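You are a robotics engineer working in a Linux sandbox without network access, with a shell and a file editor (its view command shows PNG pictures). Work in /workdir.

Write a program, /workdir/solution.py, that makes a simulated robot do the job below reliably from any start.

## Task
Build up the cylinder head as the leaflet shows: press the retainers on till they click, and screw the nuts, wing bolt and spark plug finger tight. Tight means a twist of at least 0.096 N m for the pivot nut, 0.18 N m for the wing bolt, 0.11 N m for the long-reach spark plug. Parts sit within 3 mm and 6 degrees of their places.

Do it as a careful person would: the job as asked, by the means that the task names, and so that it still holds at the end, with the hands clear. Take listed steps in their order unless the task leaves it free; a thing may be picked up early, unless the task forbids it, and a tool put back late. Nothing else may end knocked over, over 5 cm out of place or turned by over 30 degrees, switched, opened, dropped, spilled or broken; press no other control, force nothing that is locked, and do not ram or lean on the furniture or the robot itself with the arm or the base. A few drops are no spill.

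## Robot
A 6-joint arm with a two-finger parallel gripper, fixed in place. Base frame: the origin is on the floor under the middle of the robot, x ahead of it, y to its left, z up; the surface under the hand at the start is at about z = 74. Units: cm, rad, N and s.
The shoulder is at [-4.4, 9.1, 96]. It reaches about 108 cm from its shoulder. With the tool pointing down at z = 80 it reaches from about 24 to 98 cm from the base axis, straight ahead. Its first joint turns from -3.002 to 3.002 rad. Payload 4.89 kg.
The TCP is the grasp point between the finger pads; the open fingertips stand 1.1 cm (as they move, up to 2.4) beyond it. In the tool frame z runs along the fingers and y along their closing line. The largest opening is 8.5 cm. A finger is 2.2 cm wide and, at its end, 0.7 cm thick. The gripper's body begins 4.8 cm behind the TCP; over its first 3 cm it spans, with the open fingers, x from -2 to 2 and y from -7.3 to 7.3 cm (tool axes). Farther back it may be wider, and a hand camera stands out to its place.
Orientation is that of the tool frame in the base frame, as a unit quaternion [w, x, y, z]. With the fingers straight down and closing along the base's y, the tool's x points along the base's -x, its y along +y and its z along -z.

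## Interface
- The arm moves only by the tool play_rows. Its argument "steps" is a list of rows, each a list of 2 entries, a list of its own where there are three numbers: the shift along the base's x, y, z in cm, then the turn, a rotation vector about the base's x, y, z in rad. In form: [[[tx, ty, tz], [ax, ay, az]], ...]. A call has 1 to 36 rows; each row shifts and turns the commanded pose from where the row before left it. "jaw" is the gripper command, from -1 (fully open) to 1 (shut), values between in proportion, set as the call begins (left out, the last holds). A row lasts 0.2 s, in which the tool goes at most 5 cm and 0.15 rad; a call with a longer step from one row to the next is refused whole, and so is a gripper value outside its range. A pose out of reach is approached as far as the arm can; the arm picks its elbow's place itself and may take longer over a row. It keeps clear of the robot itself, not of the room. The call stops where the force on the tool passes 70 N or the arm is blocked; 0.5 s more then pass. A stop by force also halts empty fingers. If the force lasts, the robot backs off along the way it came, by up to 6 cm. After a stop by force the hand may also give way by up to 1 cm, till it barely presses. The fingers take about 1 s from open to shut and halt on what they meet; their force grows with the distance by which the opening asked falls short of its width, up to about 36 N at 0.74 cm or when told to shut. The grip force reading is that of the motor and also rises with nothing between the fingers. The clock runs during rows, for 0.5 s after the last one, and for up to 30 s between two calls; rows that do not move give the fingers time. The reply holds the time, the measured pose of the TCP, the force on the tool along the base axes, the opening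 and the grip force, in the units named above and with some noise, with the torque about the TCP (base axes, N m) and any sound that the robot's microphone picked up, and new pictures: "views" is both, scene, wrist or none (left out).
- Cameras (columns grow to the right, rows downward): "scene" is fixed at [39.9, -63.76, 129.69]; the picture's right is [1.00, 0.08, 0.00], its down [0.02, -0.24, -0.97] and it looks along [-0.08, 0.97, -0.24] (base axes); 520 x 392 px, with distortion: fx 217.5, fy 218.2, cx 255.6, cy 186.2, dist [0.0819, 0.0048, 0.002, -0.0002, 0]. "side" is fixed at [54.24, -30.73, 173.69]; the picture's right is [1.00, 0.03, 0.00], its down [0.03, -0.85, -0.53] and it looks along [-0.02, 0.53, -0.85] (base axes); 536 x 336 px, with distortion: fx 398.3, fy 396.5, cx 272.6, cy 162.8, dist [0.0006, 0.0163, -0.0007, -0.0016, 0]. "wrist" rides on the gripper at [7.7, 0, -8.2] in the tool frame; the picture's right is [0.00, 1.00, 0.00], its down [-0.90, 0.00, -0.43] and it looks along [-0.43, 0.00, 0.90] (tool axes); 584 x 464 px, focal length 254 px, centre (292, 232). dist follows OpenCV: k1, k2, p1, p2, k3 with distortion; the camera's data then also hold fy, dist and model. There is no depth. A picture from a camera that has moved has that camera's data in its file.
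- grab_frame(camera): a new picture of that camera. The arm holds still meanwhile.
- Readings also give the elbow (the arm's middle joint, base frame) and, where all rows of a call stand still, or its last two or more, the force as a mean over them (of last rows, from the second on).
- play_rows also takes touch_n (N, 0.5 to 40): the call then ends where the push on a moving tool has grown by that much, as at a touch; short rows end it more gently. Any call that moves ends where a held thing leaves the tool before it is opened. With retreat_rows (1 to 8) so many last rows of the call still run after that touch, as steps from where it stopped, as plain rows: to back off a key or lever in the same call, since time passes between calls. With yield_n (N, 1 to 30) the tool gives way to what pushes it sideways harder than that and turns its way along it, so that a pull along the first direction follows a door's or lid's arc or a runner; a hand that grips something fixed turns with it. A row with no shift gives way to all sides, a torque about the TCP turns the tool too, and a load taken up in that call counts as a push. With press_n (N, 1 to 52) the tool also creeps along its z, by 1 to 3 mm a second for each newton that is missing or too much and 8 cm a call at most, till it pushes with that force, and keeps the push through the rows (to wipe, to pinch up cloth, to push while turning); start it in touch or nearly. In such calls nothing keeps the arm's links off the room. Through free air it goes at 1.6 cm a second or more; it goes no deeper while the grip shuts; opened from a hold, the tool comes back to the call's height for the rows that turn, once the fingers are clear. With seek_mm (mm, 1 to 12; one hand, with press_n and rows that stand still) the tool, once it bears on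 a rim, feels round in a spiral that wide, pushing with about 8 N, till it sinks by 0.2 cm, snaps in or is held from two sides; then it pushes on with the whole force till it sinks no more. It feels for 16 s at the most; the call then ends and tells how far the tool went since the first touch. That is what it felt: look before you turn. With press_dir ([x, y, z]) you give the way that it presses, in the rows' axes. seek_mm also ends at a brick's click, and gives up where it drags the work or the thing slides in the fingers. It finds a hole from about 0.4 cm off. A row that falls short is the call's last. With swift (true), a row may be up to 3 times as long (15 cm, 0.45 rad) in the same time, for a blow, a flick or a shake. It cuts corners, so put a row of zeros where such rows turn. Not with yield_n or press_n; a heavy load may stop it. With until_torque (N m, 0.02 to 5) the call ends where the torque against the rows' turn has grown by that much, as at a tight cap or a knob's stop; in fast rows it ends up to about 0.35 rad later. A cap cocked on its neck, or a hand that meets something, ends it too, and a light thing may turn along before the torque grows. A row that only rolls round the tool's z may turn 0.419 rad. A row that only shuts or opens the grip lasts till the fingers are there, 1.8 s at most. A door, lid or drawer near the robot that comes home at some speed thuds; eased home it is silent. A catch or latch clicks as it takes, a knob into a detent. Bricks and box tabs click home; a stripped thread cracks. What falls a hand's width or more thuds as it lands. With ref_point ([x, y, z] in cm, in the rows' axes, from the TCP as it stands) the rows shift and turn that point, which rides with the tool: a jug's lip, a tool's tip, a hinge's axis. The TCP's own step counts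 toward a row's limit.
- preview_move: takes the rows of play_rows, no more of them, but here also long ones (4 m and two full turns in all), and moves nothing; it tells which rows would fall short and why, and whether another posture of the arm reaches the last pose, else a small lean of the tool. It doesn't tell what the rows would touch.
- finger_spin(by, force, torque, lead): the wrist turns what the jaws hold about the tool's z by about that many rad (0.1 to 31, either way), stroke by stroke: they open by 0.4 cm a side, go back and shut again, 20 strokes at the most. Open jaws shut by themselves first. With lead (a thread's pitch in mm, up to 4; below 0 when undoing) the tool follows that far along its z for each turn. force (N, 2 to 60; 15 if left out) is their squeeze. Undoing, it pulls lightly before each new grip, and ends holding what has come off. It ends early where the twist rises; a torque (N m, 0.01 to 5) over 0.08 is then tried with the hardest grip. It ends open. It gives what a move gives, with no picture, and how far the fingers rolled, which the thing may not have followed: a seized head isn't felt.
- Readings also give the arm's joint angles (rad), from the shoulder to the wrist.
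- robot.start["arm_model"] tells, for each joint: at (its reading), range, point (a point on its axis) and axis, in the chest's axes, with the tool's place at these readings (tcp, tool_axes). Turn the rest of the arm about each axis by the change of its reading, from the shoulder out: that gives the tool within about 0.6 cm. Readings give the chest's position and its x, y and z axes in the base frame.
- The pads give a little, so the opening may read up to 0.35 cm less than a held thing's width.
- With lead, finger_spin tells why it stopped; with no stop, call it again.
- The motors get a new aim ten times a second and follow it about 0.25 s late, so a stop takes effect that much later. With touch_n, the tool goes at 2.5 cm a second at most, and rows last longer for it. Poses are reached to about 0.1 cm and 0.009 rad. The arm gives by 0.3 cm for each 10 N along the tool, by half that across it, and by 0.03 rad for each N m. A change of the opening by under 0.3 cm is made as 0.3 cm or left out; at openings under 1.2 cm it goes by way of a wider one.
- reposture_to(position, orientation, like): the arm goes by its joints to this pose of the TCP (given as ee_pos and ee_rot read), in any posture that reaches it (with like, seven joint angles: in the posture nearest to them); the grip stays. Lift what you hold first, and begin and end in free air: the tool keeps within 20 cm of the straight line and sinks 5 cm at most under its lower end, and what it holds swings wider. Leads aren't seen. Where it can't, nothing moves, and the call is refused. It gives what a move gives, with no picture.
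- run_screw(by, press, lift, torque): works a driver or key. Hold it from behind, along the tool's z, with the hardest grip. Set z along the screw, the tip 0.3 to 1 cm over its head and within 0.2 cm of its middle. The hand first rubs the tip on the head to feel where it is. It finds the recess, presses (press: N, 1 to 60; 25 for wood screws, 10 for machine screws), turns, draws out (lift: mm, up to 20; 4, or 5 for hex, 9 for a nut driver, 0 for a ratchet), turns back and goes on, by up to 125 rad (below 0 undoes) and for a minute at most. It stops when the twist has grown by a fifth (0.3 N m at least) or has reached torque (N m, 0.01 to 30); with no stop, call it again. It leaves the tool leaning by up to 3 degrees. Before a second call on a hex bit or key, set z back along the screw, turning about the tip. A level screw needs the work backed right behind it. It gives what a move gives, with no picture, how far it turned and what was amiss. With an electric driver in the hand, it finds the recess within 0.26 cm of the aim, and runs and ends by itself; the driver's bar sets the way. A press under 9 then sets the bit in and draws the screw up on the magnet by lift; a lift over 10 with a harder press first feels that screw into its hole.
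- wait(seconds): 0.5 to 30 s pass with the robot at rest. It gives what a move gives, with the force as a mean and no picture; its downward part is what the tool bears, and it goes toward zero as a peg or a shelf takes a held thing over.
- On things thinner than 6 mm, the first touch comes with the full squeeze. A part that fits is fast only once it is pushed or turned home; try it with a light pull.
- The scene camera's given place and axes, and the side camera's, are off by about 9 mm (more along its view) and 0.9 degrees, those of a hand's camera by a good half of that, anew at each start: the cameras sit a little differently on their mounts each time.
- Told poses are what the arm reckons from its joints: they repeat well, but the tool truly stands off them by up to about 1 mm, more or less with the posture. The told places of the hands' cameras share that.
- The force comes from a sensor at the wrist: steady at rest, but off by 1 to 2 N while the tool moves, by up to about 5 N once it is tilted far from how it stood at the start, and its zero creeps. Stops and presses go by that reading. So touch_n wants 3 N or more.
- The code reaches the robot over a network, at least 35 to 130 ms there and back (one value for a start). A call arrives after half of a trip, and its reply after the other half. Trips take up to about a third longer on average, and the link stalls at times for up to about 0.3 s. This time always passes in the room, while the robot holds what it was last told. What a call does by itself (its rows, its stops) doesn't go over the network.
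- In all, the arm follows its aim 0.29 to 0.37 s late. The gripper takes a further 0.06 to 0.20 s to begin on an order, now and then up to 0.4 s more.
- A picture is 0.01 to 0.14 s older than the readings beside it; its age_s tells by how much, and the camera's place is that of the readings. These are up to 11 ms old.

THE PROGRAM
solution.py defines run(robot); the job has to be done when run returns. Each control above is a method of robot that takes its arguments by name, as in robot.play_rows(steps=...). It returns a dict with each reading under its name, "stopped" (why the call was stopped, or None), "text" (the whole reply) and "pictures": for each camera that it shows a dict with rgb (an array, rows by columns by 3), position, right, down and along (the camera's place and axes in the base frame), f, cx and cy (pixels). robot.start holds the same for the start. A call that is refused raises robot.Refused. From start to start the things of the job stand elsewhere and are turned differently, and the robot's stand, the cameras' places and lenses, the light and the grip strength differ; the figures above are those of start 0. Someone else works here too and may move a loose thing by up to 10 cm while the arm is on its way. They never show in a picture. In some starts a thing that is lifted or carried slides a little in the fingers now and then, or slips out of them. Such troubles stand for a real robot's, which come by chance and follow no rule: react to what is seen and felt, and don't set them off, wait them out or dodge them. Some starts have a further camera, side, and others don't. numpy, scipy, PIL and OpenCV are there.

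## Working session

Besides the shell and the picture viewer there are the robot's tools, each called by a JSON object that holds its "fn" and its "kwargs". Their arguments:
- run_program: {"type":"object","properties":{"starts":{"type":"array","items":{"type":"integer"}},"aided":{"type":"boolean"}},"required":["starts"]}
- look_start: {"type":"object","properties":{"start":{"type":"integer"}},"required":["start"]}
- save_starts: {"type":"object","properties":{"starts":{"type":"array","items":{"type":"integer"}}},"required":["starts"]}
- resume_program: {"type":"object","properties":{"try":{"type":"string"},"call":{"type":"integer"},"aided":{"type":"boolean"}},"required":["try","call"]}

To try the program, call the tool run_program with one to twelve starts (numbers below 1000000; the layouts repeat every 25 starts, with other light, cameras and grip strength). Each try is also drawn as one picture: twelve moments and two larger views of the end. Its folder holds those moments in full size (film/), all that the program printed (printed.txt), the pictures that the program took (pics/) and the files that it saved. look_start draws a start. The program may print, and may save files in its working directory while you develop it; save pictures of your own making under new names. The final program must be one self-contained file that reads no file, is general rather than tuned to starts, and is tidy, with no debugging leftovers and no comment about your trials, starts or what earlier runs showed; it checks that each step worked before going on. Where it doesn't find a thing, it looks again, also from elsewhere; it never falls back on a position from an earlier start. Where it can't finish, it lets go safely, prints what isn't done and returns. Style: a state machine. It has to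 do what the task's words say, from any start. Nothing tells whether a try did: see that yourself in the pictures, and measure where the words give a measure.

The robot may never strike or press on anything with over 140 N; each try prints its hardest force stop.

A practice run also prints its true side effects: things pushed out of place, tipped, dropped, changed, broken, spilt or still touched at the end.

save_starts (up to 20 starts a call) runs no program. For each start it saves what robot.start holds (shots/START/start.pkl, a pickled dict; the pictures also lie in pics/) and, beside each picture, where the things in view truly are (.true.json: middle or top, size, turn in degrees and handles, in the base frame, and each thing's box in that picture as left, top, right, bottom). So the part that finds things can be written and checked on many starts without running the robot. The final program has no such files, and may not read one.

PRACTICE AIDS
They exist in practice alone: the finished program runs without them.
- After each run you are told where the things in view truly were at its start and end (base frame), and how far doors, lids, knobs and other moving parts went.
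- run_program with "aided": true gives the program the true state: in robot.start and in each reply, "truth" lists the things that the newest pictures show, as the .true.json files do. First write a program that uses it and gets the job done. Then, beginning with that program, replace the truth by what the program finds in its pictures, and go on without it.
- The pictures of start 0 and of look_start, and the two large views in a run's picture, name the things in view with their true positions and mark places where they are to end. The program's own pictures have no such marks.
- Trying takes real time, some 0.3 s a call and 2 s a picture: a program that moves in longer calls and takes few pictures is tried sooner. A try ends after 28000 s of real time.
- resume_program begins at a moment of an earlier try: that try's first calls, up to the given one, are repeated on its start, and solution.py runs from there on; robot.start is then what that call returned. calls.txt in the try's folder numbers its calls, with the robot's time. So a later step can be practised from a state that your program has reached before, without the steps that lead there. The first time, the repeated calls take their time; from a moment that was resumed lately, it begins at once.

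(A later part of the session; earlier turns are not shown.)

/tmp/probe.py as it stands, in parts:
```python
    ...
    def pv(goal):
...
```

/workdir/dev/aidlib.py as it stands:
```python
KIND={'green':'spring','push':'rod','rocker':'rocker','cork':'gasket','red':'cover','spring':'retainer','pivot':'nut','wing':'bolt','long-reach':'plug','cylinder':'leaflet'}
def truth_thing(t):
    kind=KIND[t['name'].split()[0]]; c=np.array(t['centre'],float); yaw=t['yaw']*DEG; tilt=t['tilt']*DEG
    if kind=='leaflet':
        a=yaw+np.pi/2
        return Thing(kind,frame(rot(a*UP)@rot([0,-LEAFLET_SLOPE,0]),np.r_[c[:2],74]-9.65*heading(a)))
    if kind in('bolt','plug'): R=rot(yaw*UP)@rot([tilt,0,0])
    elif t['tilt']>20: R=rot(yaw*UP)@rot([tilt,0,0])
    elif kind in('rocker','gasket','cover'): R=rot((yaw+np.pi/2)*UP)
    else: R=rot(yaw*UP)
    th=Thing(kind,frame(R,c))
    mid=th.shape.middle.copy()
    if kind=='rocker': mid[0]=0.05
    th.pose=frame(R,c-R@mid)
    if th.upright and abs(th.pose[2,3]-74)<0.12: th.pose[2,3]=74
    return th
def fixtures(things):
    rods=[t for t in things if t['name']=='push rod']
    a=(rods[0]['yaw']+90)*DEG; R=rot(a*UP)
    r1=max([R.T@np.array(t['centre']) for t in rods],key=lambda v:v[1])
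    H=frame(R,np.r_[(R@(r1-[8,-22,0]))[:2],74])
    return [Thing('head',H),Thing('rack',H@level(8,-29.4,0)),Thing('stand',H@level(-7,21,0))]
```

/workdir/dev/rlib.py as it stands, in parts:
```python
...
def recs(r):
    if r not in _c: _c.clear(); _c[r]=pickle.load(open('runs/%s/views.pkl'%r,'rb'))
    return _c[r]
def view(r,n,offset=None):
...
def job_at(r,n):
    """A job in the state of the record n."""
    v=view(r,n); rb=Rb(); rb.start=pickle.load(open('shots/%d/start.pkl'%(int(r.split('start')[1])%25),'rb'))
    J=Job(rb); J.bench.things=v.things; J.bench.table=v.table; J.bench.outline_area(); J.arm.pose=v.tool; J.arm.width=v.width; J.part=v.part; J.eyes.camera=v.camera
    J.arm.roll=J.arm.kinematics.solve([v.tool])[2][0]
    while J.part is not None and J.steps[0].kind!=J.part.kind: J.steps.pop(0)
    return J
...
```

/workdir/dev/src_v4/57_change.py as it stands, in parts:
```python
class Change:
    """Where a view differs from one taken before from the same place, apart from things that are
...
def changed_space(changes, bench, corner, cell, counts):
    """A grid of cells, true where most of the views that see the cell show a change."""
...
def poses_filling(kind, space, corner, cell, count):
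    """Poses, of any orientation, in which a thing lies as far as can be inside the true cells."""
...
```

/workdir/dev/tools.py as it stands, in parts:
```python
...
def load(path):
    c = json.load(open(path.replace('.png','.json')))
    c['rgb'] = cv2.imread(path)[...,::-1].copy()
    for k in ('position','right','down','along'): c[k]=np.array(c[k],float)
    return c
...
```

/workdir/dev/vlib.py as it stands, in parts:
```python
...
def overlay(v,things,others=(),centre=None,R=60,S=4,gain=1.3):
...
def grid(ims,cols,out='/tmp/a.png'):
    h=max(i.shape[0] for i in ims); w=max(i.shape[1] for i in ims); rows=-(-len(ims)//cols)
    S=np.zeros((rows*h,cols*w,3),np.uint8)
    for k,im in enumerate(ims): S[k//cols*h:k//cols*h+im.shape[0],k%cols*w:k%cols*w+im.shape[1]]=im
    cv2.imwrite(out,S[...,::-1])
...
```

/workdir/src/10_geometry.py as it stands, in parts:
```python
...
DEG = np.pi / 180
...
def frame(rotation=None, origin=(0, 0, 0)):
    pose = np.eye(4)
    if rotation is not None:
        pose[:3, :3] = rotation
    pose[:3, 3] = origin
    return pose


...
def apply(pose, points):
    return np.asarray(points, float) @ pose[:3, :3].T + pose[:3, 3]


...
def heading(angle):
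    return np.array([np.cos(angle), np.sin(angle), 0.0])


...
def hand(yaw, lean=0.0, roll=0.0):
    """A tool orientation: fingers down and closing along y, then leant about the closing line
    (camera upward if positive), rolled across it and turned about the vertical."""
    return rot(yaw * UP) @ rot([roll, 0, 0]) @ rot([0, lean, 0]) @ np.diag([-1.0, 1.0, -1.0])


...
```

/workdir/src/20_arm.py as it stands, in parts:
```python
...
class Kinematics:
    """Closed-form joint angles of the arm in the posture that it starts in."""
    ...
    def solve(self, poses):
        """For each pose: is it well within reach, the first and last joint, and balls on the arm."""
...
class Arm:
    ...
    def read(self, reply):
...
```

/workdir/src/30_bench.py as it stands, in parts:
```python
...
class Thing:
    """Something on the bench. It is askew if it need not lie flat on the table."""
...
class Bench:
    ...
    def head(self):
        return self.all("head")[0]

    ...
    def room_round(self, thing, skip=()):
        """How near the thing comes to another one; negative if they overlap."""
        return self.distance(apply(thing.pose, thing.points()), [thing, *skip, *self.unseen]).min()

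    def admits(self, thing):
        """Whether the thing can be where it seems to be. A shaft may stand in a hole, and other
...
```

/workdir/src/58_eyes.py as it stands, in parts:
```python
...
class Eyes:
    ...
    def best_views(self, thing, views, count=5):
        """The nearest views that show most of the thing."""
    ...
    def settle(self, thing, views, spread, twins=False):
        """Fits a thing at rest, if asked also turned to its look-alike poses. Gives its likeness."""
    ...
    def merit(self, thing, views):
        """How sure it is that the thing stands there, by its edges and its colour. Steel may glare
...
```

```bash
cd /workdir; cat > /tmp/s.py <<'E'
exec(open('dev/rlib.py').read())
o=pickle.load(open('runs/043_start805/pv.pkl','rb'))
st=pickle.load(open('shots/5/start.pkl','rb')); K=Kinematics(st)
def lift(g):
    fine,first,last,links=K.solve([g]); w=links[0,0]-K.base; f=w@heading(first[0]); r=np.hypot(f,w[2])
    return first[0]/DEG,(np.arctan2(f,w[2])-np.arccos((K.upper**2+r*r-K.fore**2)/(2*K.upper*r)))/DEG,f,r
L=[]
for x in o:
    if x[2]!=0: continue
    a=lift(x[4]); t=x[6][1]
    if a[2]>9: L.append((*a,'ok' if 'every' in t else 'BODY'))
for l in sorted(L,key=lambda l:l[1]): print('lift %.0f first %.0f fwd %.0f reach %.0f %s'%(l[1],l[0],l[2],l[3],l[4]),end=' | ')
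print(); print([lift(frame(hand(0),p)) for p in ((5.26,35.97,95.72),(15.9,34.6,95.78))])
# used poses
import re
for r in sorted(glob.glob('runs/04[012]_*')):
    P=[np.array(eval(m)) for m in re.findall(r' p(\([^)]*\)) w',open(r+'/log.txt').read())]
    l=np.array([lift(frame(hand(0),p)) for p in P[::3]]); print(r[-8:],'%.0f'%l[:,1].min(),end='; ')
E
python /tmp/s.py
```

```text
lift -43 first 41 fwd 10 reach 38 BODY | lift -42 first -88 fwd 10 reach 38 ok | lift -42 first 41 fwd 10 reach 26 BODY | lift -41 first -88 fwd 10 reach 26 ok | lift -40 first -11 fwd 11 reach 38 ok | lift -39 first -11 fwd 11 reach 27 ok | lift -36 first 41 fwd 14 reach 39 BODY | lift -34 first 41 fwd 14 reach 28 BODY | lift -33 first -9 fwd 16 reach 39 ok | lift -32 first 69 fwd 17 reach 40 BODY | lift -30 first -9 fwd 16 reach 29 ok | lift -30 first 41 fwd 18 reach 40 BODY | lift -28 first 69 fwd 17 reach 29 BODY | lift -26 first 41 fwd 18 reach 30 BODY | lift -26 first 69 fwd 21 reach 42 BODY | lift -25 first 91 fwd 21 reach 42 BODY | lift -24 first 40 fwd 22 reach 42 BODY | lift -21 first 69 fwd 21 reach 32 BODY | lift -20 first 91 fwd 21 reach 32 BODY | lift -20 first 69 fwd 25 reach 44 BODY | lift -19 first 40 fwd 22 reach 33 ok | lift -19 first 92 fwd 25 reach 44 BODY | lift -18 first 40 fwd 26 reach 45 ok | lift -16 first 41 fwd 10 reach 13 BODY | lift -15 first -88 fwd 10 reach 13 BODY | lift -14 first 69 fwd 25 reach 35 ok | lift -14 first 69 fwd 29 reach 46 ok | lift -14 first 92 fwd 25 reach 35 BODY | lift -13 first 93 fwd 29 reach 47 BODY | lift -13 first -11 fwd 11 reach 14 BODY | lift -12 first 40 fwd 26 reach 36 ok | lift -8 first 69 fwd 29 reach 38 ok | lift -8 first 69 fwd 33 reach 49 ok | lift -8 first 41 fwd 14 reach 16 ok | lift -7 first 93 fwd 29 reach 38 ok | lift -7 first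 94 fwd 34 reach 49 ok | lift -5 first -9 fwd 16 reach 18 ok | lift -3 first 69 fwd 17 reach 19 ok | lift -2 first 69 fwd 33 reach 41 ok | lift -1 first 94 fwd 34 reach 41 ok | lift -1 first 94 fwd 38 reach 52 ok | lift -1 first 41 fwd 18 reach 20 ok | lift 2 first 69 fwd 21 reach 22 ok | lift 3 first 91 fwd 21 reach 23 ok | lift 4 first 40 fwd 22 reach 23 ok | lift 4 first 94 fwd 38 reach 45 ok | lift 7 first 69 fwd 25 reach 26 ok | lift 8 first 92 fwd 25 reach 27 ok | lift 8 first 40 fwd 26 reach 27 ok | lift 11 first 69 fwd 29 reach 30 ok | lift 12 first 93 fwd 29 reach 31 ok | lift 15 first 69 fwd 33 reach 34 ok | lift 16 first 94 fwd 34 reach 35 ok | lift 20 first 94 fwd 38 reach 39 ok | 
[(np.float64(69.30141873339704), np.float64(-16.369550012640772), np.float64(23.40074041034621), np.float64(33.459731563676755)), (np.float64(52.169489708002665), np.float64(-16.39250544642049), np.float64(23.41521201180592), np.float64(33.51275306206156))]
start602 -11; start610 -11; start613 4; start614 -2; start619 nan; start622 -8; start623 -11; start624 nan; start700 -6; start701 nan; start703 -15; start704 -2; start708 -15; start723 -14; start805 -16; start806 nan; start807 -16; start809 -39; start811 -14; start812 -1; /tmp/s.py:6: RuntimeWarning: invalid value encountered in arccos
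  return first[0]/DEG,(np.arctan2(f,w[2])-np.arccos((K.upper**2+r*r-K.fore**2)/(2*K.upper*r)))/DEG,f,r
```

```bash
cd /workdir; cat > /tmp/s.py <<'E'
import glob,pickle,re,numpy as np
for r in sorted(glob.glob('runs/03[6-9]_*')+glob.glob('runs/04[012]_*')):
    try: R=pickle.load(open(r+'/views.pkl','rb'))
    except Exception: continue
    hist={}
    for d in R:
        if d['state']!='check': continue
        k=[t for t in d['things'] if t[3]]
        H=[t[1] for t in d['things'] if t[0]=='head'][0]; yaw=np.degrees(np.arctan2(H[1,0],H[0,0]))
        for t in d['truth']:
            if t['name'].startswith('rocker arm') and 87.9<t['centre'][2]<89:
                side=int(((np.array(t['centre'])-H[:3,3])@H[:3,1])>0)
                e=(t['yaw']-(round(yaw/45)*45-90)+180)%360-180
                h=hist.setdefault(side,[])
                if not h or abs(h[-1][1]-e)>0.9: h.append((k[0][0][:3] if k else '?',round(e)))
    print(r[5:],' '.join('%d:%s'%(s,','.join('%s%+d'%x for x in h)) for s,h in sorted(hist.items())))
E
python /tmp/s.py
```

```text
037_start508 
038_start508 
039_start508 
040_start602 0:roc+1 1:roc+0
040_start610 0:roc+0 1:roc+1
040_start613 0:roc+1 1:roc+0
040_start614 0:roc+0 1:roc-1
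040_start619 0:roc+0 1:roc+0
040_start622 0:roc+0 1:roc+0
040_start623 0:roc-1
040_start624 0:roc+0 1:roc-1
041_start700 
041_start701 0:roc+0 1:roc+0
041_start703 0:roc+0 1:roc+1
041_start704 0:roc+1 1:roc+0
041_start708 0:roc+1 1:roc-1
041_start723 0:roc+1 1:roc+1
042_start805 0:roc+0 1:roc+0
042_start806 0:roc+0 1:roc-1,nut+0
042_start807 0:roc+0 1:roc+0,cov-6
042_start809 0:roc+0,roc-1 1:roc+0
042_start811 0:roc+0 1:roc+1
042_start812 
```

```bash
cd /workdir; cat src/57_change.py; cat dev/ed.py; grep -n "^== search\|ASKEW\|^== check.*cover\|DROP cover" runs/042_start807/log.txt | tail; cat dev/drop.py
```

```text
class Change:
    """Where a view differs from one taken before from the same place, apart from things that are
    known to have moved, and the view with no edges elsewhere."""

    def __init__(self, before, stock, view, bench):
        ground = [(x, y, 25) for x in (-9, 9) for y in (-9, 9)]
        mapping = cv2.getPerspectiveTransform(*(each.project(apply(view.pose, ground)).astype(np.float32)
                                                for each in (before, view)))
        old = cv2.warpPerspective(before.colour, mapping, tuple(view.size), borderMode=cv2.BORDER_REPLICATE)
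        old *= np.median(view.colour[..., 0]) / np.median(old[..., 0])
        excess = np.maximum(view.colour - cv2.dilate(old, None), cv2.erode(old, None) - view.colour).clip(0)
        moved = [thing for these, those in ((stock, bench.things), (bench.things, stock)) for thing in these
                 if not any(other.kind == thing.kind and np.linalg.norm(other.middle - thing.middle) < 0.7
                            for other in those)]
        self.valid = view.open_area(moved)
        differs = (np.linalg.norm(excess, axis=2) > 6 + 2 * view.noise).astype(np.uint8)
        differs = cv2.morphologyEx(differs, cv2.MORPH_CLOSE, np.ones((7, 7), np.uint8))
        self.mask = cv2.dilate(differs, None) * self.valid
        self.view = copy.copy(view)
        self.view.field = view.field * cv2.dilate(self.mask, None)[..., None]


def changed_space(changes, bench, corner, cell, counts):
    """A grid of cells, true where most of the views that see the cell show a change."""
    cells = np.indices(counts, np.float32).reshape(3, -1).T
    votes = np.zeros(len(cells), np.uint8)
    for change in changes:
        votes += sample(change.mask, change.view.project(corner + cell * cells))
    index = np.flatnonzero(votes >= 2)
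    index = index[bench.distance(corner + cell * cells[index], bench.unseen, 1.0) > -0.4]
    points = corner + cell * cells[index]
    marked, seen = np.zeros((2, len(points)))
    for change in changes:
        pixels = change.view.project(points)
        sees = sample(change.valid, pixels) > 0
        for thing in bench.things:
            sees[sees] = ~thing.hides(points[sees], change.view.pose[:3, 3])
        marked, seen = marked + sees * sample(change.mask, pixels), seen + sees
    space = np.zeros(len(cells), bool)
    space[index] = marked > 0.6 * seen + 0.5
    return space.reshape(counts)


def poses_filling(kind, space, corner, cell, count):
    """Poses, of any orientation, in which a thing lies as far as can be inside the true cells."""
    random = np.random.default_rng(0)
    shape, apart = SHAPES[kind], distance_transform_edt(~space) * cell
    points = random.uniform(-shape.radius, shape.radius, (200000, 3)) + shape.middle
    points = points[shape.distance(points) < 0][:60] - shape.middle

    def fill(turns, middles, blur):
        places = (points @ turns.transpose(0, 2, 1) + middles[:, None] - corner) / cell
        index = np.clip(np.round(places), 0, np.array(space.shape) - 1).astype(int)
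        return (1 / (1 + (apart[tuple(index.T)] / blur) ** 2)).mean(0) - (places[..., 2] < -1).mean(1)

    turns = Rotation.random(20000, random).as_matrix()
    turns[::2] = (Rotation.from_rotvec(random.uniform(0, FULL, (10000, 1)) * UP).as_matrix()
                  @ random.choice([rest[:3, :3] for rest, _ in RESTS[kind]], 10000))
    middles = (corner + cell * random.choice(np.argwhere(space), 20000)
               - np.einsum("nij,nj->ni", turns, random.choice(points, 20000)))
    results = []
    for k in np.argsort(-fill(turns, middles, 0.2 * shape.radius))[:3 * count]:
        turn, middle = turns[k], middles[k]
        for spread in np.geomspace(0.25, 0.03, 8):
            steps = np.vstack([np.zeros(6), random.normal(0, spread, (150, 6))])
            trials = Rotation.from_rotvec(steps[:, :3]).as_matrix() @ turn, middle + 0.6 * shape.radius * steps[:, 3:]
            scores = fill(*trials, 0.2 + spread * shape.radius)
            turn, middle = (each[scores.argmax()] for each in trials)
        results.append((scores.max(), frame(turn, middle - turn @ shape.middle)))
    return [pose for _, pose in sorted(results, key=lambda result: -result[0])[:count]]
import re
def sub(f,a,b,n=1):
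    s=open(f).read(); assert s.count(a)>=1,(f,a); assert n==0 or s.count(a)==n,(f,a,s.count(a)); open(f,'w').write(s.replace(a,b))
def between(f,a,b,new):
    s=open(f).read(); i=s.index(a); j=s.index(b,i); open(f,'w').write(s[:i]+new+s[j:])
190:ASKEW 0.72 err (-0.02,-0.07,-0.06) tilt 90/90
515:== search #377 rocker cpu 59
559:ASKEW 0.71 err (-0.01,0.03,-0.04) tilt 3/0
910:DROP cover 14/17 from (0.05,-0.01,22.74) lands [('(0.90,7.00,14.39)', 36)]
916:== check #699 cover cpu 83
926:== search #707 cover cpu 84
957:ASKEW none
959:== search #736 cover cpu 101
1022:== search #793 cover cpu 110
1085:== search #850 cover cpu 118

class Dropper(Dev):
    """Opens the fingers once somewhere on the way of each part, to practise the recovery."""
    def __init__(s,robot):
        super().__init__(robot); s.rng=np.random.default_rng(int(abs(np.sum(robot.start['pictures']['wrist']['rgb'][::7,::7].astype(int))))); s.dropped=set(); s.drops=[]
    def carry(s,goal):
        key=len(s.steps)
        if key in s.dropped or s.part.kind not in DROP or s.rng.random()>CHANCE: return super().carry(goal)
        s.dropped.add(key); arm=s.arm
        way=s.planner.route(goal,arm.width,[s.part],apply(s.held,s.part.points()))
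        k=int(len(way)*s.rng.uniform(LATE,1.0))
        if k>2: arm.play(way[:k-1])
        try: arm.play(way[max(k-1,0):k+2],jaw=arm.jaw(arm.width+0.9),rest=3)
        except Slip: pass
        arm.rest(3,views='scene'); p=apply(arm.pose@s.held,s.part.shape.middle); H=inverse(s.bench.head.pose)
        known=[t.middle for t in s.bench.things if t is not s.part and t.kind==s.part.kind]
        c=[x for x in s.truth if KIND.get(x['name'].split()[0])==s.part.kind and all(np.linalg.norm(x['centre']-m)>.6 for m in known)]
        s.log('DROP %s %d/%d from %s lands %s'%(s.part.kind,k,len(way),f2(apply(H,p)),[(f2(apply(H,x['centre'])),x['tilt']) for x in c]))
        raise Slip('dropped')
    def finish(s):
        if s.steps: s.log('GIVEUP %s %s'%(s.steps[0].kind,s.setback))
        return super().finish()
    def note(s,text): s.log('NOTE '+text)
def run(robot): Dropper(robot).run()
```

```bash
cd /workdir; cat >> dev/rlib.py <<'E'
def search_at(r,n):
    """Job, changes of the search that began after call n."""
    R=recs(r); after=[]
    for d in R:
        if d['n']>n:
            if d['state']!='search' or len(after)>=21 or (after and any(np.linalg.norm(d['pose']-x['pose'])<.3 for x in after)): break
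            after.append(d)
    J=job_at(r,after[0]['n']); out=[]; log=open('runs/%s/log.txt'%r).read()
    for d in after:
        c=[x for x in R if x['n']<n-9 and x['state'] in('check','survey') and np.linalg.norm(x['pose']-d['pose'])<.35]
        if not c: continue
        ref=c[-1]; v=view(r,d['n']); bv=view(r,ref['n'],v.camera.offset); bv.camera=v.camera
        nxt=[y for y in R if y['n']>ref['n'] and y['state'] not in('check','survey','orient')][0]
        ch=Change(bv,view(r,nxt['n']).things,v,J.bench); ch.before=bv; ch.raw=v; out.append(ch)
    return J,out
E
cat > /tmp/s.py <<'E'
exec(open('dev/rlib.py').read())
r='042_start807'
J,C=search_at(r,707); print(len(C)); b=J.bench; eyes=J.eyes
centre=apply(b.head.pose,(0,0,14)); kind='cover'
cell, counts = 0.35, (150, 150, 80)
corner = np.r_[centre[:2] - cell * counts[0] / 2, b.table + 0.15]
space = changed_space(C, b, corner, cell, counts); print(space.sum(), [t['centre'] for t in C[-1].raw.truth if 'cover' in t['name']])
T=[]
for pose in poses_filling(kind, space, corner, cell, 24):
    t=Thing(kind,pose,askew=True); m0=t.middle; close=eyes.best_views(t,[c.view for c in C]); l=eyes.settle(t,close,.3)
    T.append((eyes.merit(t,close),t)); print(m0,t.middle,t.pose[:3,2],'like %.2f merit %.2f'%(l,eyes.merit(t,close)),b.admits(t),'%.2f'%b.room_round(t))
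t=max(T,key=lambda x:x[0])[1]
grid([overlay(c.raw,[t],b.things,t.middle,130,2,1.15) for c in C[-4:]],2)
E
python /tmp/s.py
```

```text
14
50334 [[53.7, 53.6, 84.1], [49.4, 59.3, 88.3]]
[48.85 60.71 87.55] [48.66 60.5  87.43] [-0.46  0.25  0.85] like 0.06 merit 0.06 True -0.18
[48.31 60.26 86.74] [48.63 59.77 86.89] [ 0.6  -0.76  0.24] like 0.05 merit 0.03 False -1.16
[48.84 62.01 85.83] [48.95 61.71 85.95] [-0.47  0.86 -0.19] like 0.03 merit 0.02 False -1.67
[48.38 62.78 87.17] [48.92 62.88 87.04] [-0.74  0.64 -0.2 ] like 0.08 merit 0.03 False -0.97
[48.47 62.76 87.37] [49.03 62.52 87.67] [-0.71  0.7   0.  ] like 0.03 merit 0.02 False -1.09
[48.66 60.68 86.8 ] [48.78 60.7  86.36] [-0.58  0.34  0.74] like 0.04 merit 0.03 True -0.54
[47.69 62.25 85.93] [47.52 62.49 86.01] [-0.84  0.49 -0.25] like 0.04 merit 0.01 False -1.26
[47.26 60.36 86.57] [47.33 59.98 86.62] [-0.63  0.64 -0.45] like 0.09 merit 0.03 False -0.99
[48.26 62.13 86.19] [47.69 61.73 86.23] [-0.51  0.84 -0.19] like 0.02 merit 0.01 False -1.46
[50.09 61.86 85.47] [50.1  61.66 85.6 ] [0.07 0.88 0.46] like 0.02 merit 0.01 False -0.58
[48.68 62.7  87.57] [49.14 62.83 87.68] [-0.62  0.78 -0.02] like 0.06 merit 0.03 False -0.99
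[49.08 62.68 85.4 ] [48.85 62.85 85.27] [-0.99  0.17 -0.  ] like 0.05 merit 0.01 False -1.38
[48.32 63.12 87.61] [48.14 63.4  87.37] [-0.65  0.73 -0.19] like 0.03 merit 0.01 False -0.86
[47.62 60.78 86.28] [47.65 60.73 86.21] [-0.76  0.43 -0.49] like 0.22 merit 0.14 False -1.26
[48.78 60.62 88.01] [48.6  60.57 87.76] [-0.53  0.23  0.82] like 0.05 merit 0.05 True -0.27
[48.2  60.88 86.04] [48.3  61.01 85.7 ] [-0.74  0.44 -0.5 ] like 0.12 merit 0.12 False -1.24
[48.13 62.41 84.58] [48.27 62.46 84.54] [-0.55  0.8   0.24] like 0.02 merit 0.00 True 0.21
[48.76 60.32 86.27] [49.17 60.45 85.91] [ 0.53 -0.78  0.34] like 0.06 merit 0.03 False -1.42
[48.62 60.17 85.71] [48.51 60.06 85.43] [-0.63  0.35  0.69] like 0.06 merit 0.05 False -0.57
[48.33 59.91 86.9 ] [48.61 59.5  86.99] [ 0.68 -0.68  0.29] like 0.10 merit 0.07 False -1.02
[49.55 61.26 85.43] [49.73 61.41 85.33] [ 0.26 -0.97  0.03] like 0.01 merit 0.01 False -1.02
[48.74 60.59 86.38] [48.66 60.41 86.54] [-0.28  0.46  0.84] like 0.09 merit 0.07 True -0.26
[48.81 60.96 86.69] [48.95 61.16 86.51] [ 0.56 -0.83 -0.  ] like 0.03 merit 0.01 False -1.46
[47.07 60.92 85.38] [47.55 61.21 85.56] [-0.05 -0.79 -0.61] like 0.03 merit 0.01 False -0.63
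```

View /tmp/a.png

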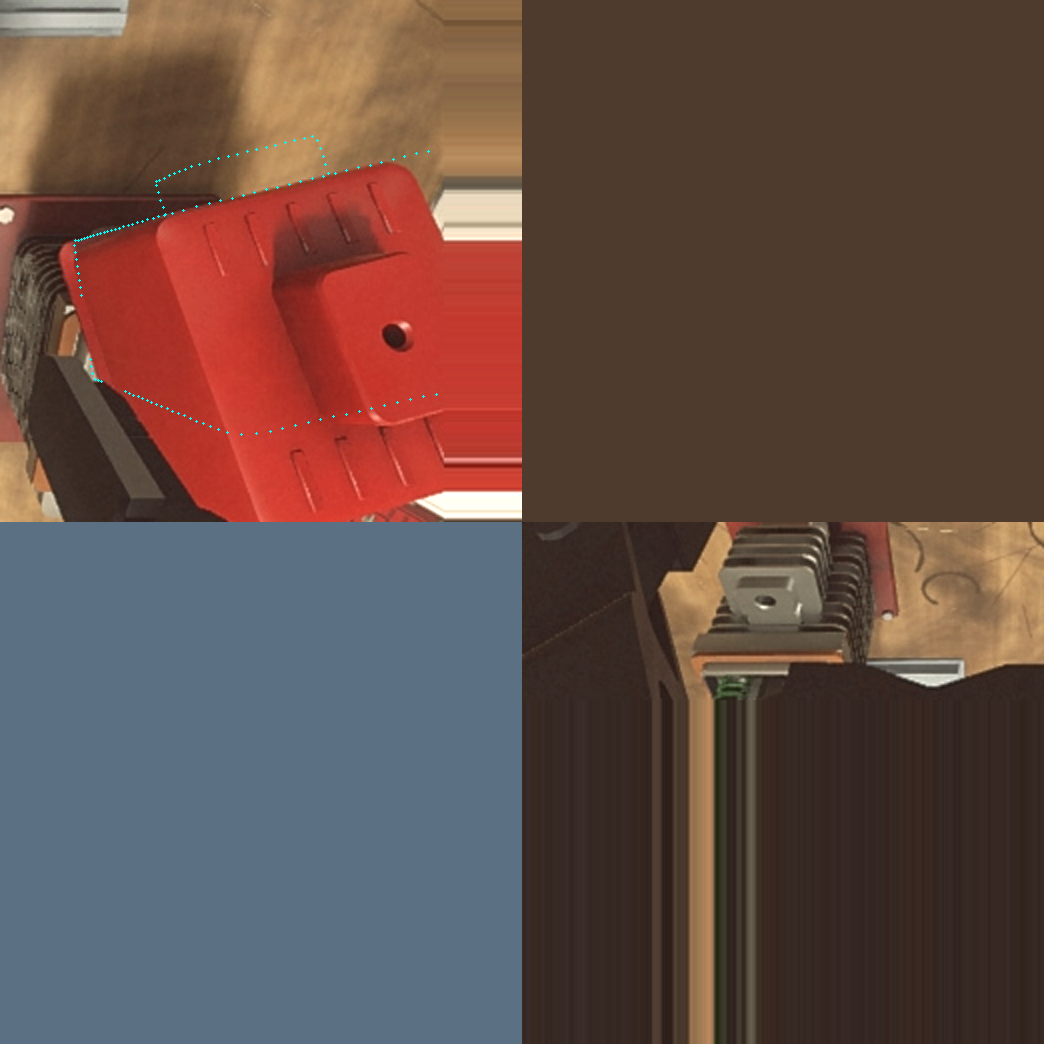

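```bash
cd /workdir; cat src/50_vision.py | sed -n 95,268p
```

```text
        return self.centre + self.focal * local[..., :2] / np.maximum(local[..., 2:], 0.5)

    def inside(self, pixels, margin=4):
        return ((pixels > margin) & (pixels < self.size - margin)).all(-1)

    def open_area(self, things=(), margin=5):
        """1 at the pixels that neither the gripper nor one of the things covers. The head's base
        plate counts as open, for parts may lie on it."""
        area = np.ones(self.rgb.shape[:2], np.uint8)
        for thing in [self.gripper, *things]:
            for corners in thing.shape.corners[thing.kind == "head":]:
                hull = cv2.convexHull(self.project(apply(thing.pose, corners)).astype(np.int32))
                cv2.fillConvexPoly(area, hull, 0)
        return cv2.erode(area, np.ones((margin, margin), np.uint8))

    def features(self):
        """Rays to the picture's distinct spots, and their descriptors."""
        sift = cv2.SIFT_create(1200, contrastThreshold=0.008, enable_precise_upscale=True)
        spots, descriptors = sift.detectAndCompute(cv2.cvtColor(self.rgb, cv2.COLOR_RGB2GRAY),
                                                   self.open_area(margin=21))
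        pixels = np.array([spot.pt for spot in spots]).reshape(-1, 2)
        return unit(np.c_[(pixels - self.centre) / self.focal, np.ones(len(pixels))]), descriptors


class Outline:
    """The edge points of a thing that one view should show, with their normals in the picture."""

    def __init__(self, thing, view, others):
        eye = view.pose[:3, 3]
        shown = thing.shape.outline(apply(inverse(thing.pose), eye))
        points = apply(thing.pose, thing.shape.edges[shown, 0])
        pixels = view.project(points)
        along = view.project(points + 0.01 * thing.shape.edges[shown, 1] @ thing.pose[:3, :3].T) - pixels
        length = 100 * np.linalg.norm(along, axis=1) * np.linalg.norm(points - eye, axis=1) / view.focal
        keep = view.inside(pixels) & (length > 0.3)
        sight = unit(eye - thing.middle)
        for other in [view.gripper, *others]:
            aside = np.linalg.norm(np.cross(other.middle - thing.middle, sight))
            if other is not thing and keep.any() and aside < other.shape.radius + thing.shape.radius:
                keep[keep] = ~other.hides(points[keep], eye)
        self.view, self.index = view, shown[keep]
        self.share = keep.mean() if len(keep) else 0.0
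        self.points, self.weights = thing.shape.edges[self.index, 0], np.minimum(length[keep], 1)
        self.normals = unit(along[keep])[:, ::-1] * (1, -1)

    def agreement(self, poses):
        """For each pose of the thing, how well each point lies on an edge of its direction."""
        pixels = self.view.project(apply_each(poses, self.points))
        return (sample(self.view.field, pixels) * doubled(self.normals)).sum(-1)

    def nearest_edges(self, pose, reach):
        """For each point the place along its normal where the picture has an edge, and its weight."""
        pixels = self.view.project(apply(pose, self.points))
        steps = np.arange(-reach - 1, reach + 1.01, 0.5)
        across = pixels[:, None] + steps[:, None] * self.normals[:, None]
        sideways = (self.normals[:, ::-1] * (1, -1))[:, None]
        profile = sum(sample(self.view.colour, across + k * sideways) for k in (-1, 0, 1)) / 3
        slope = np.linalg.norm(profile[:, 2:] - profile[:, :-2], axis=2)
        middle = slope[:, 1:-1]
        peaks = np.where((middle >= slope[:, :-2]) & (middle >= slope[:, 2:]), middle, 0)
        merit = peaks / (peaks + 2 * self.view.noise) * np.exp(-0.5 * (steps[2:-2] / reach) ** 2)
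        best, rows = merit.argmax(1), np.arange(len(pixels))
        before, peak, after = (slope[rows, best + k] for k in range(3))
        offset = steps[best + 2] + 0.25 * (before - after) / np.minimum(before - 2 * peak + after, -1e-6)
        strength = peaks[rows, best] ** 2
        return ((pixels * self.normals).sum(1) + np.where(strength > 0, offset, 0),
                strength / (strength + (2 * self.view.noise) ** 2))


class Doubt:
    """How far a pose may be off: spreads along and about three axes through a pivot."""

    def __init__(self, pose, pivot, shift, turn, axes=np.eye(3)):
        self.pose, self.pivot = pose, pivot
        self.shifts, self.turns = axes * np.asarray(shift, float), axes * np.asarray(turn, float)

    def poses(self, amounts):
        """The poses that are off by so many spreads, six numbers to a row."""
        turn = Rotation.from_rotvec(amounts[:, 3:] @ self.turns.T).as_matrix()
        poses = np.tile(np.eye(4), (len(amounts), 1, 1))
        poses[:, :3, :3] = turn @ self.pose[:3, :3]
        poses[:, :3, 3] = self.pivot + turn @ (self.pose[:3, 3] - self.pivot) + amounts[:, :3] @ self.shifts.T
        return poses


def outlines(thing, views, others):
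    found = [Outline(thing, view, others) for view in views]
    return [outline for outline in found if len(outline.points) >= 8]


def likeness(seen, poses):
    """For each pose, how well the views show the outlines there: 0 by chance, 1 at best."""
    if not seen:
        return np.zeros(len(poses))
    return np.average(np.hstack([outline.agreement(poses) for outline in seen]), 1,
                      np.hstack([outline.weights for outline in seen]))


def fit(thing, views, others, doubt, tries=400):
    """Moves the thing, within the doubt, to where its edges lie on those of the pictures.
    Gives its likeness there."""
    amounts, scatter = np.zeros(6), 1.0
    random = np.random.default_rng(0)
    for _ in range(3):
        thing.pose = doubt.poses(amounts[None])[0]
        seen = outlines(thing, views, others)
        if not seen:
            return 0.0
        trials = amounts + np.vstack([np.zeros(6), scatter * random.normal(size=(tries, 6))])
        amounts = trials[np.argmax(likeness(seen, doubt.poses(trials)) - 0.003 * (trials ** 2).sum(1))]
        scatter *= 0.4
    for reach in (3.0, 2.0, 1.5, 1.5):
        thing.pose = doubt.poses(amounts[None])[0]
        seen = outlines(thing, views, others)
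        if not seen:
            return 0.0
        targets, weights = np.hstack([outline.nearest_edges(thing.pose, reach) for outline in seen])
        for _ in range(3):
            poses = doubt.poses(amounts + np.vstack([np.zeros(6), 0.01 * np.eye(6)]))
            places = np.hstack([(outline.view.project(apply_each(poses, outline.points)) * outline.normals).sum(-1)
                                for outline in seen])
            error, slopes = targets - places[0], (places[1:] - places[0]) / 0.01
            weighted = slopes * weights / (1 + (error / (0.35 * reach)) ** 2)
            amounts = amounts + np.linalg.solve(weighted @ slopes.T + 4 * np.eye(6), weighted @ error - 4 * amounts)
    thing.pose = doubt.poses(amounts[None])[0]
    return likeness(seen, thing.pose[None])[0]


def calibrate(camera, views):
    """Finds how the camera truly sits from spots that several views share. Gives the table's height."""
    features = [view.features() for view in views]
    pairs = []
    for (a, (rays_a, keys_a)), (b, (rays_b, keys_b)) in itertools.combinations(zip(views, features), 2):
        if 4 < gap(a.told, b.told) < 45 and min(len(rays_a), len(rays_b)) > 2:
            pairs += [(a.told, rays_a[best.queryIdx], b.told, rays_b[best.trainIdx])
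                      for best, second in cv2.BFMatcher().knnMatch(keys_a, keys_b, k=2)
                      if best.distance < 0.72 * second.distance]
    if len(pairs) < 40:
        return None
    told_a, rays_a, told_b, rays_b = map(np.array, zip(*pairs))
    axes = camera.mount[:3, :3]
    *across_tool, along_tool = axes @ camera.offset[:3]

    def widened(free):
        """The whole offset; its part along the tool does not show in pictures and stays as it is."""
        return np.r_[np.r_[free[:2], along_tool] @ axes, free[2:]]

    def sights(offset):
        a, b = told_a @ camera.correction(offset), told_b @ camera.correction(offset)
        return (a[:, :3, 3], np.einsum("nij,nj->ni", a[:, :3, :3], rays_a),
                b[:, :3, 3], np.einsum("nij,nj->ni", b[:, :3, :3], rays_b))

    def misses(offset):
        eye_a, a, eye_b, b = sights(offset)
        across_a, across_b = np.cross(unit(eye_b - eye_a), a), np.cross(unit(eye_b - eye_a), b)
        miss = (across_a * b).sum(1) / np.sqrt((across_a ** 2 + across_b ** 2).sum(1) + 1e-6)
        return np.r_[views[0].focal * miss, offset * np.repeat([0.6, 30], 3)]

    free = np.r_[across_tool, camera.offset[3:]]
    for scale in (4, 1.5, 0.5):
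        free = least_squares(lambda free: misses(widened(free)), free, loss="cauchy", f_scale=scale,
                             x_scale=[1, 1, 0.02, 0.02, 0.02]).x
    camera.offset = widened(free)
    eye_a, a, eye_b, b = sights(camera.offset)
    normal = np.cross(a, b)
    good = (abs(misses(camera.offset)[:-6]) < 1) & (np.linalg.norm(normal, axis=1) > 0.15)
    ranges = (np.cross(eye_b - eye_a, b) * normal).sum(1)[good] / (normal ** 2).sum(1)[good]
    heights = eye_a[good, 2] + ranges * a[good, 2]
    if len(heights) < 20:
        return None
    support = np.exp(-((heights[:, None] - heights) / 0.25) ** 2).sum(1)
    return float(np.median(heights[abs(heights - heights[support.argmax()]) < 0.3]))
```

```bash
cd /workdir; cat > /tmp/s.py <<'E'
exec(open('dev/rlib.py').read())
r='042_start807'
J,C=search_at(r,707); b=J.bench; eyes=J.eyes
centre=apply(b.head.pose,(0,0,14)); kind='cover'
cell, counts = 0.35, (150, 150, 80)
corner = np.r_[centre[:2] - cell * counts[0] / 2, b.table + 0.15]
space = changed_space(C, b, corner, cell, counts)
P=poses_filling(kind, space, corner, cell, 24)
for spreads,tw in (((1.0,.5,.3),False),((.8,.3),True),((1.2,.8,.5,.3),False)):
  T=[]; t0=time.time()
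  for pose in P:
    t=Thing(kind,pose,askew=True); close=eyes.best_views(t,[c.view for c in C])
    for k,s in enumerate(spreads): l=eyes.settle(t,close,s,twins=tw and k==0)
    T.append((eyes.merit(t,close),l,t,len(close)))
  print(spreads,tw,'%.0fs'%(time.time()-t0))
  for m,l,t,n in sorted(T,key=lambda x:-x[0])[:4]: print('  ',t.middle,t.pose[:3,2],'like %.2f merit %.2f'%(l,m),b.admits(t),'%.2f'%b.room_round(t),n)
E
python /tmp/s.py
```

```text
(1.0, 0.5, 0.3) False 9s
   [49.02 59.57 88.78] [-0.48  0.45  0.75] like 0.30 merit 0.30 True 0.27 4
   [48.59 59.95 87.8 ] [ 0.73 -0.47  0.5 ] like 0.26 merit 0.25 False -0.96 5
   [48.85 58.95 86.6 ] [-0.47  0.38 -0.8 ] like 0.27 merit 0.25 False -1.65 5
   [49.26 59.17 86.4 ] [ 0.79 -0.47  0.4 ] like 0.25 merit 0.22 False -1.58 5
(0.8, 0.3) True 9s
   [48.12 59.53 87.95] [-0.55  0.55 -0.63] like 0.22 merit 0.22 False -0.73 5
   [49.32 59.81 86.67] [ 0.75 -0.53  0.39] like 0.20 merit 0.17 False -1.44 5
   [49.07 59.2  87.83] [-0.4   0.22  0.89] like 0.18 merit 0.16 True 0.02 5
   [49.34 61.01 85.38] [-0.66  0.57 -0.48] like 0.16 merit 0.16 False -2.18 5
(1.2, 0.8, 0.5, 0.3) False 12s
   [48.79 59.32 88.83] [-0.47  0.49  0.73] like 0.34 merit 0.34 True 0.41 5
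   [49.36 59.43 87.49] [-0.37  0.48  0.79] like 0.29 merit 0.28 True -0.34 5
   [49.11 59.55 88.92] [-0.52  0.45  0.73] like 0.30 merit 0.28 True -0.04 4
   [49.2  59.21 86.7 ] [-0.45  0.23 -0.86] like 0.26 merit 0.25 False -1.13 5
```

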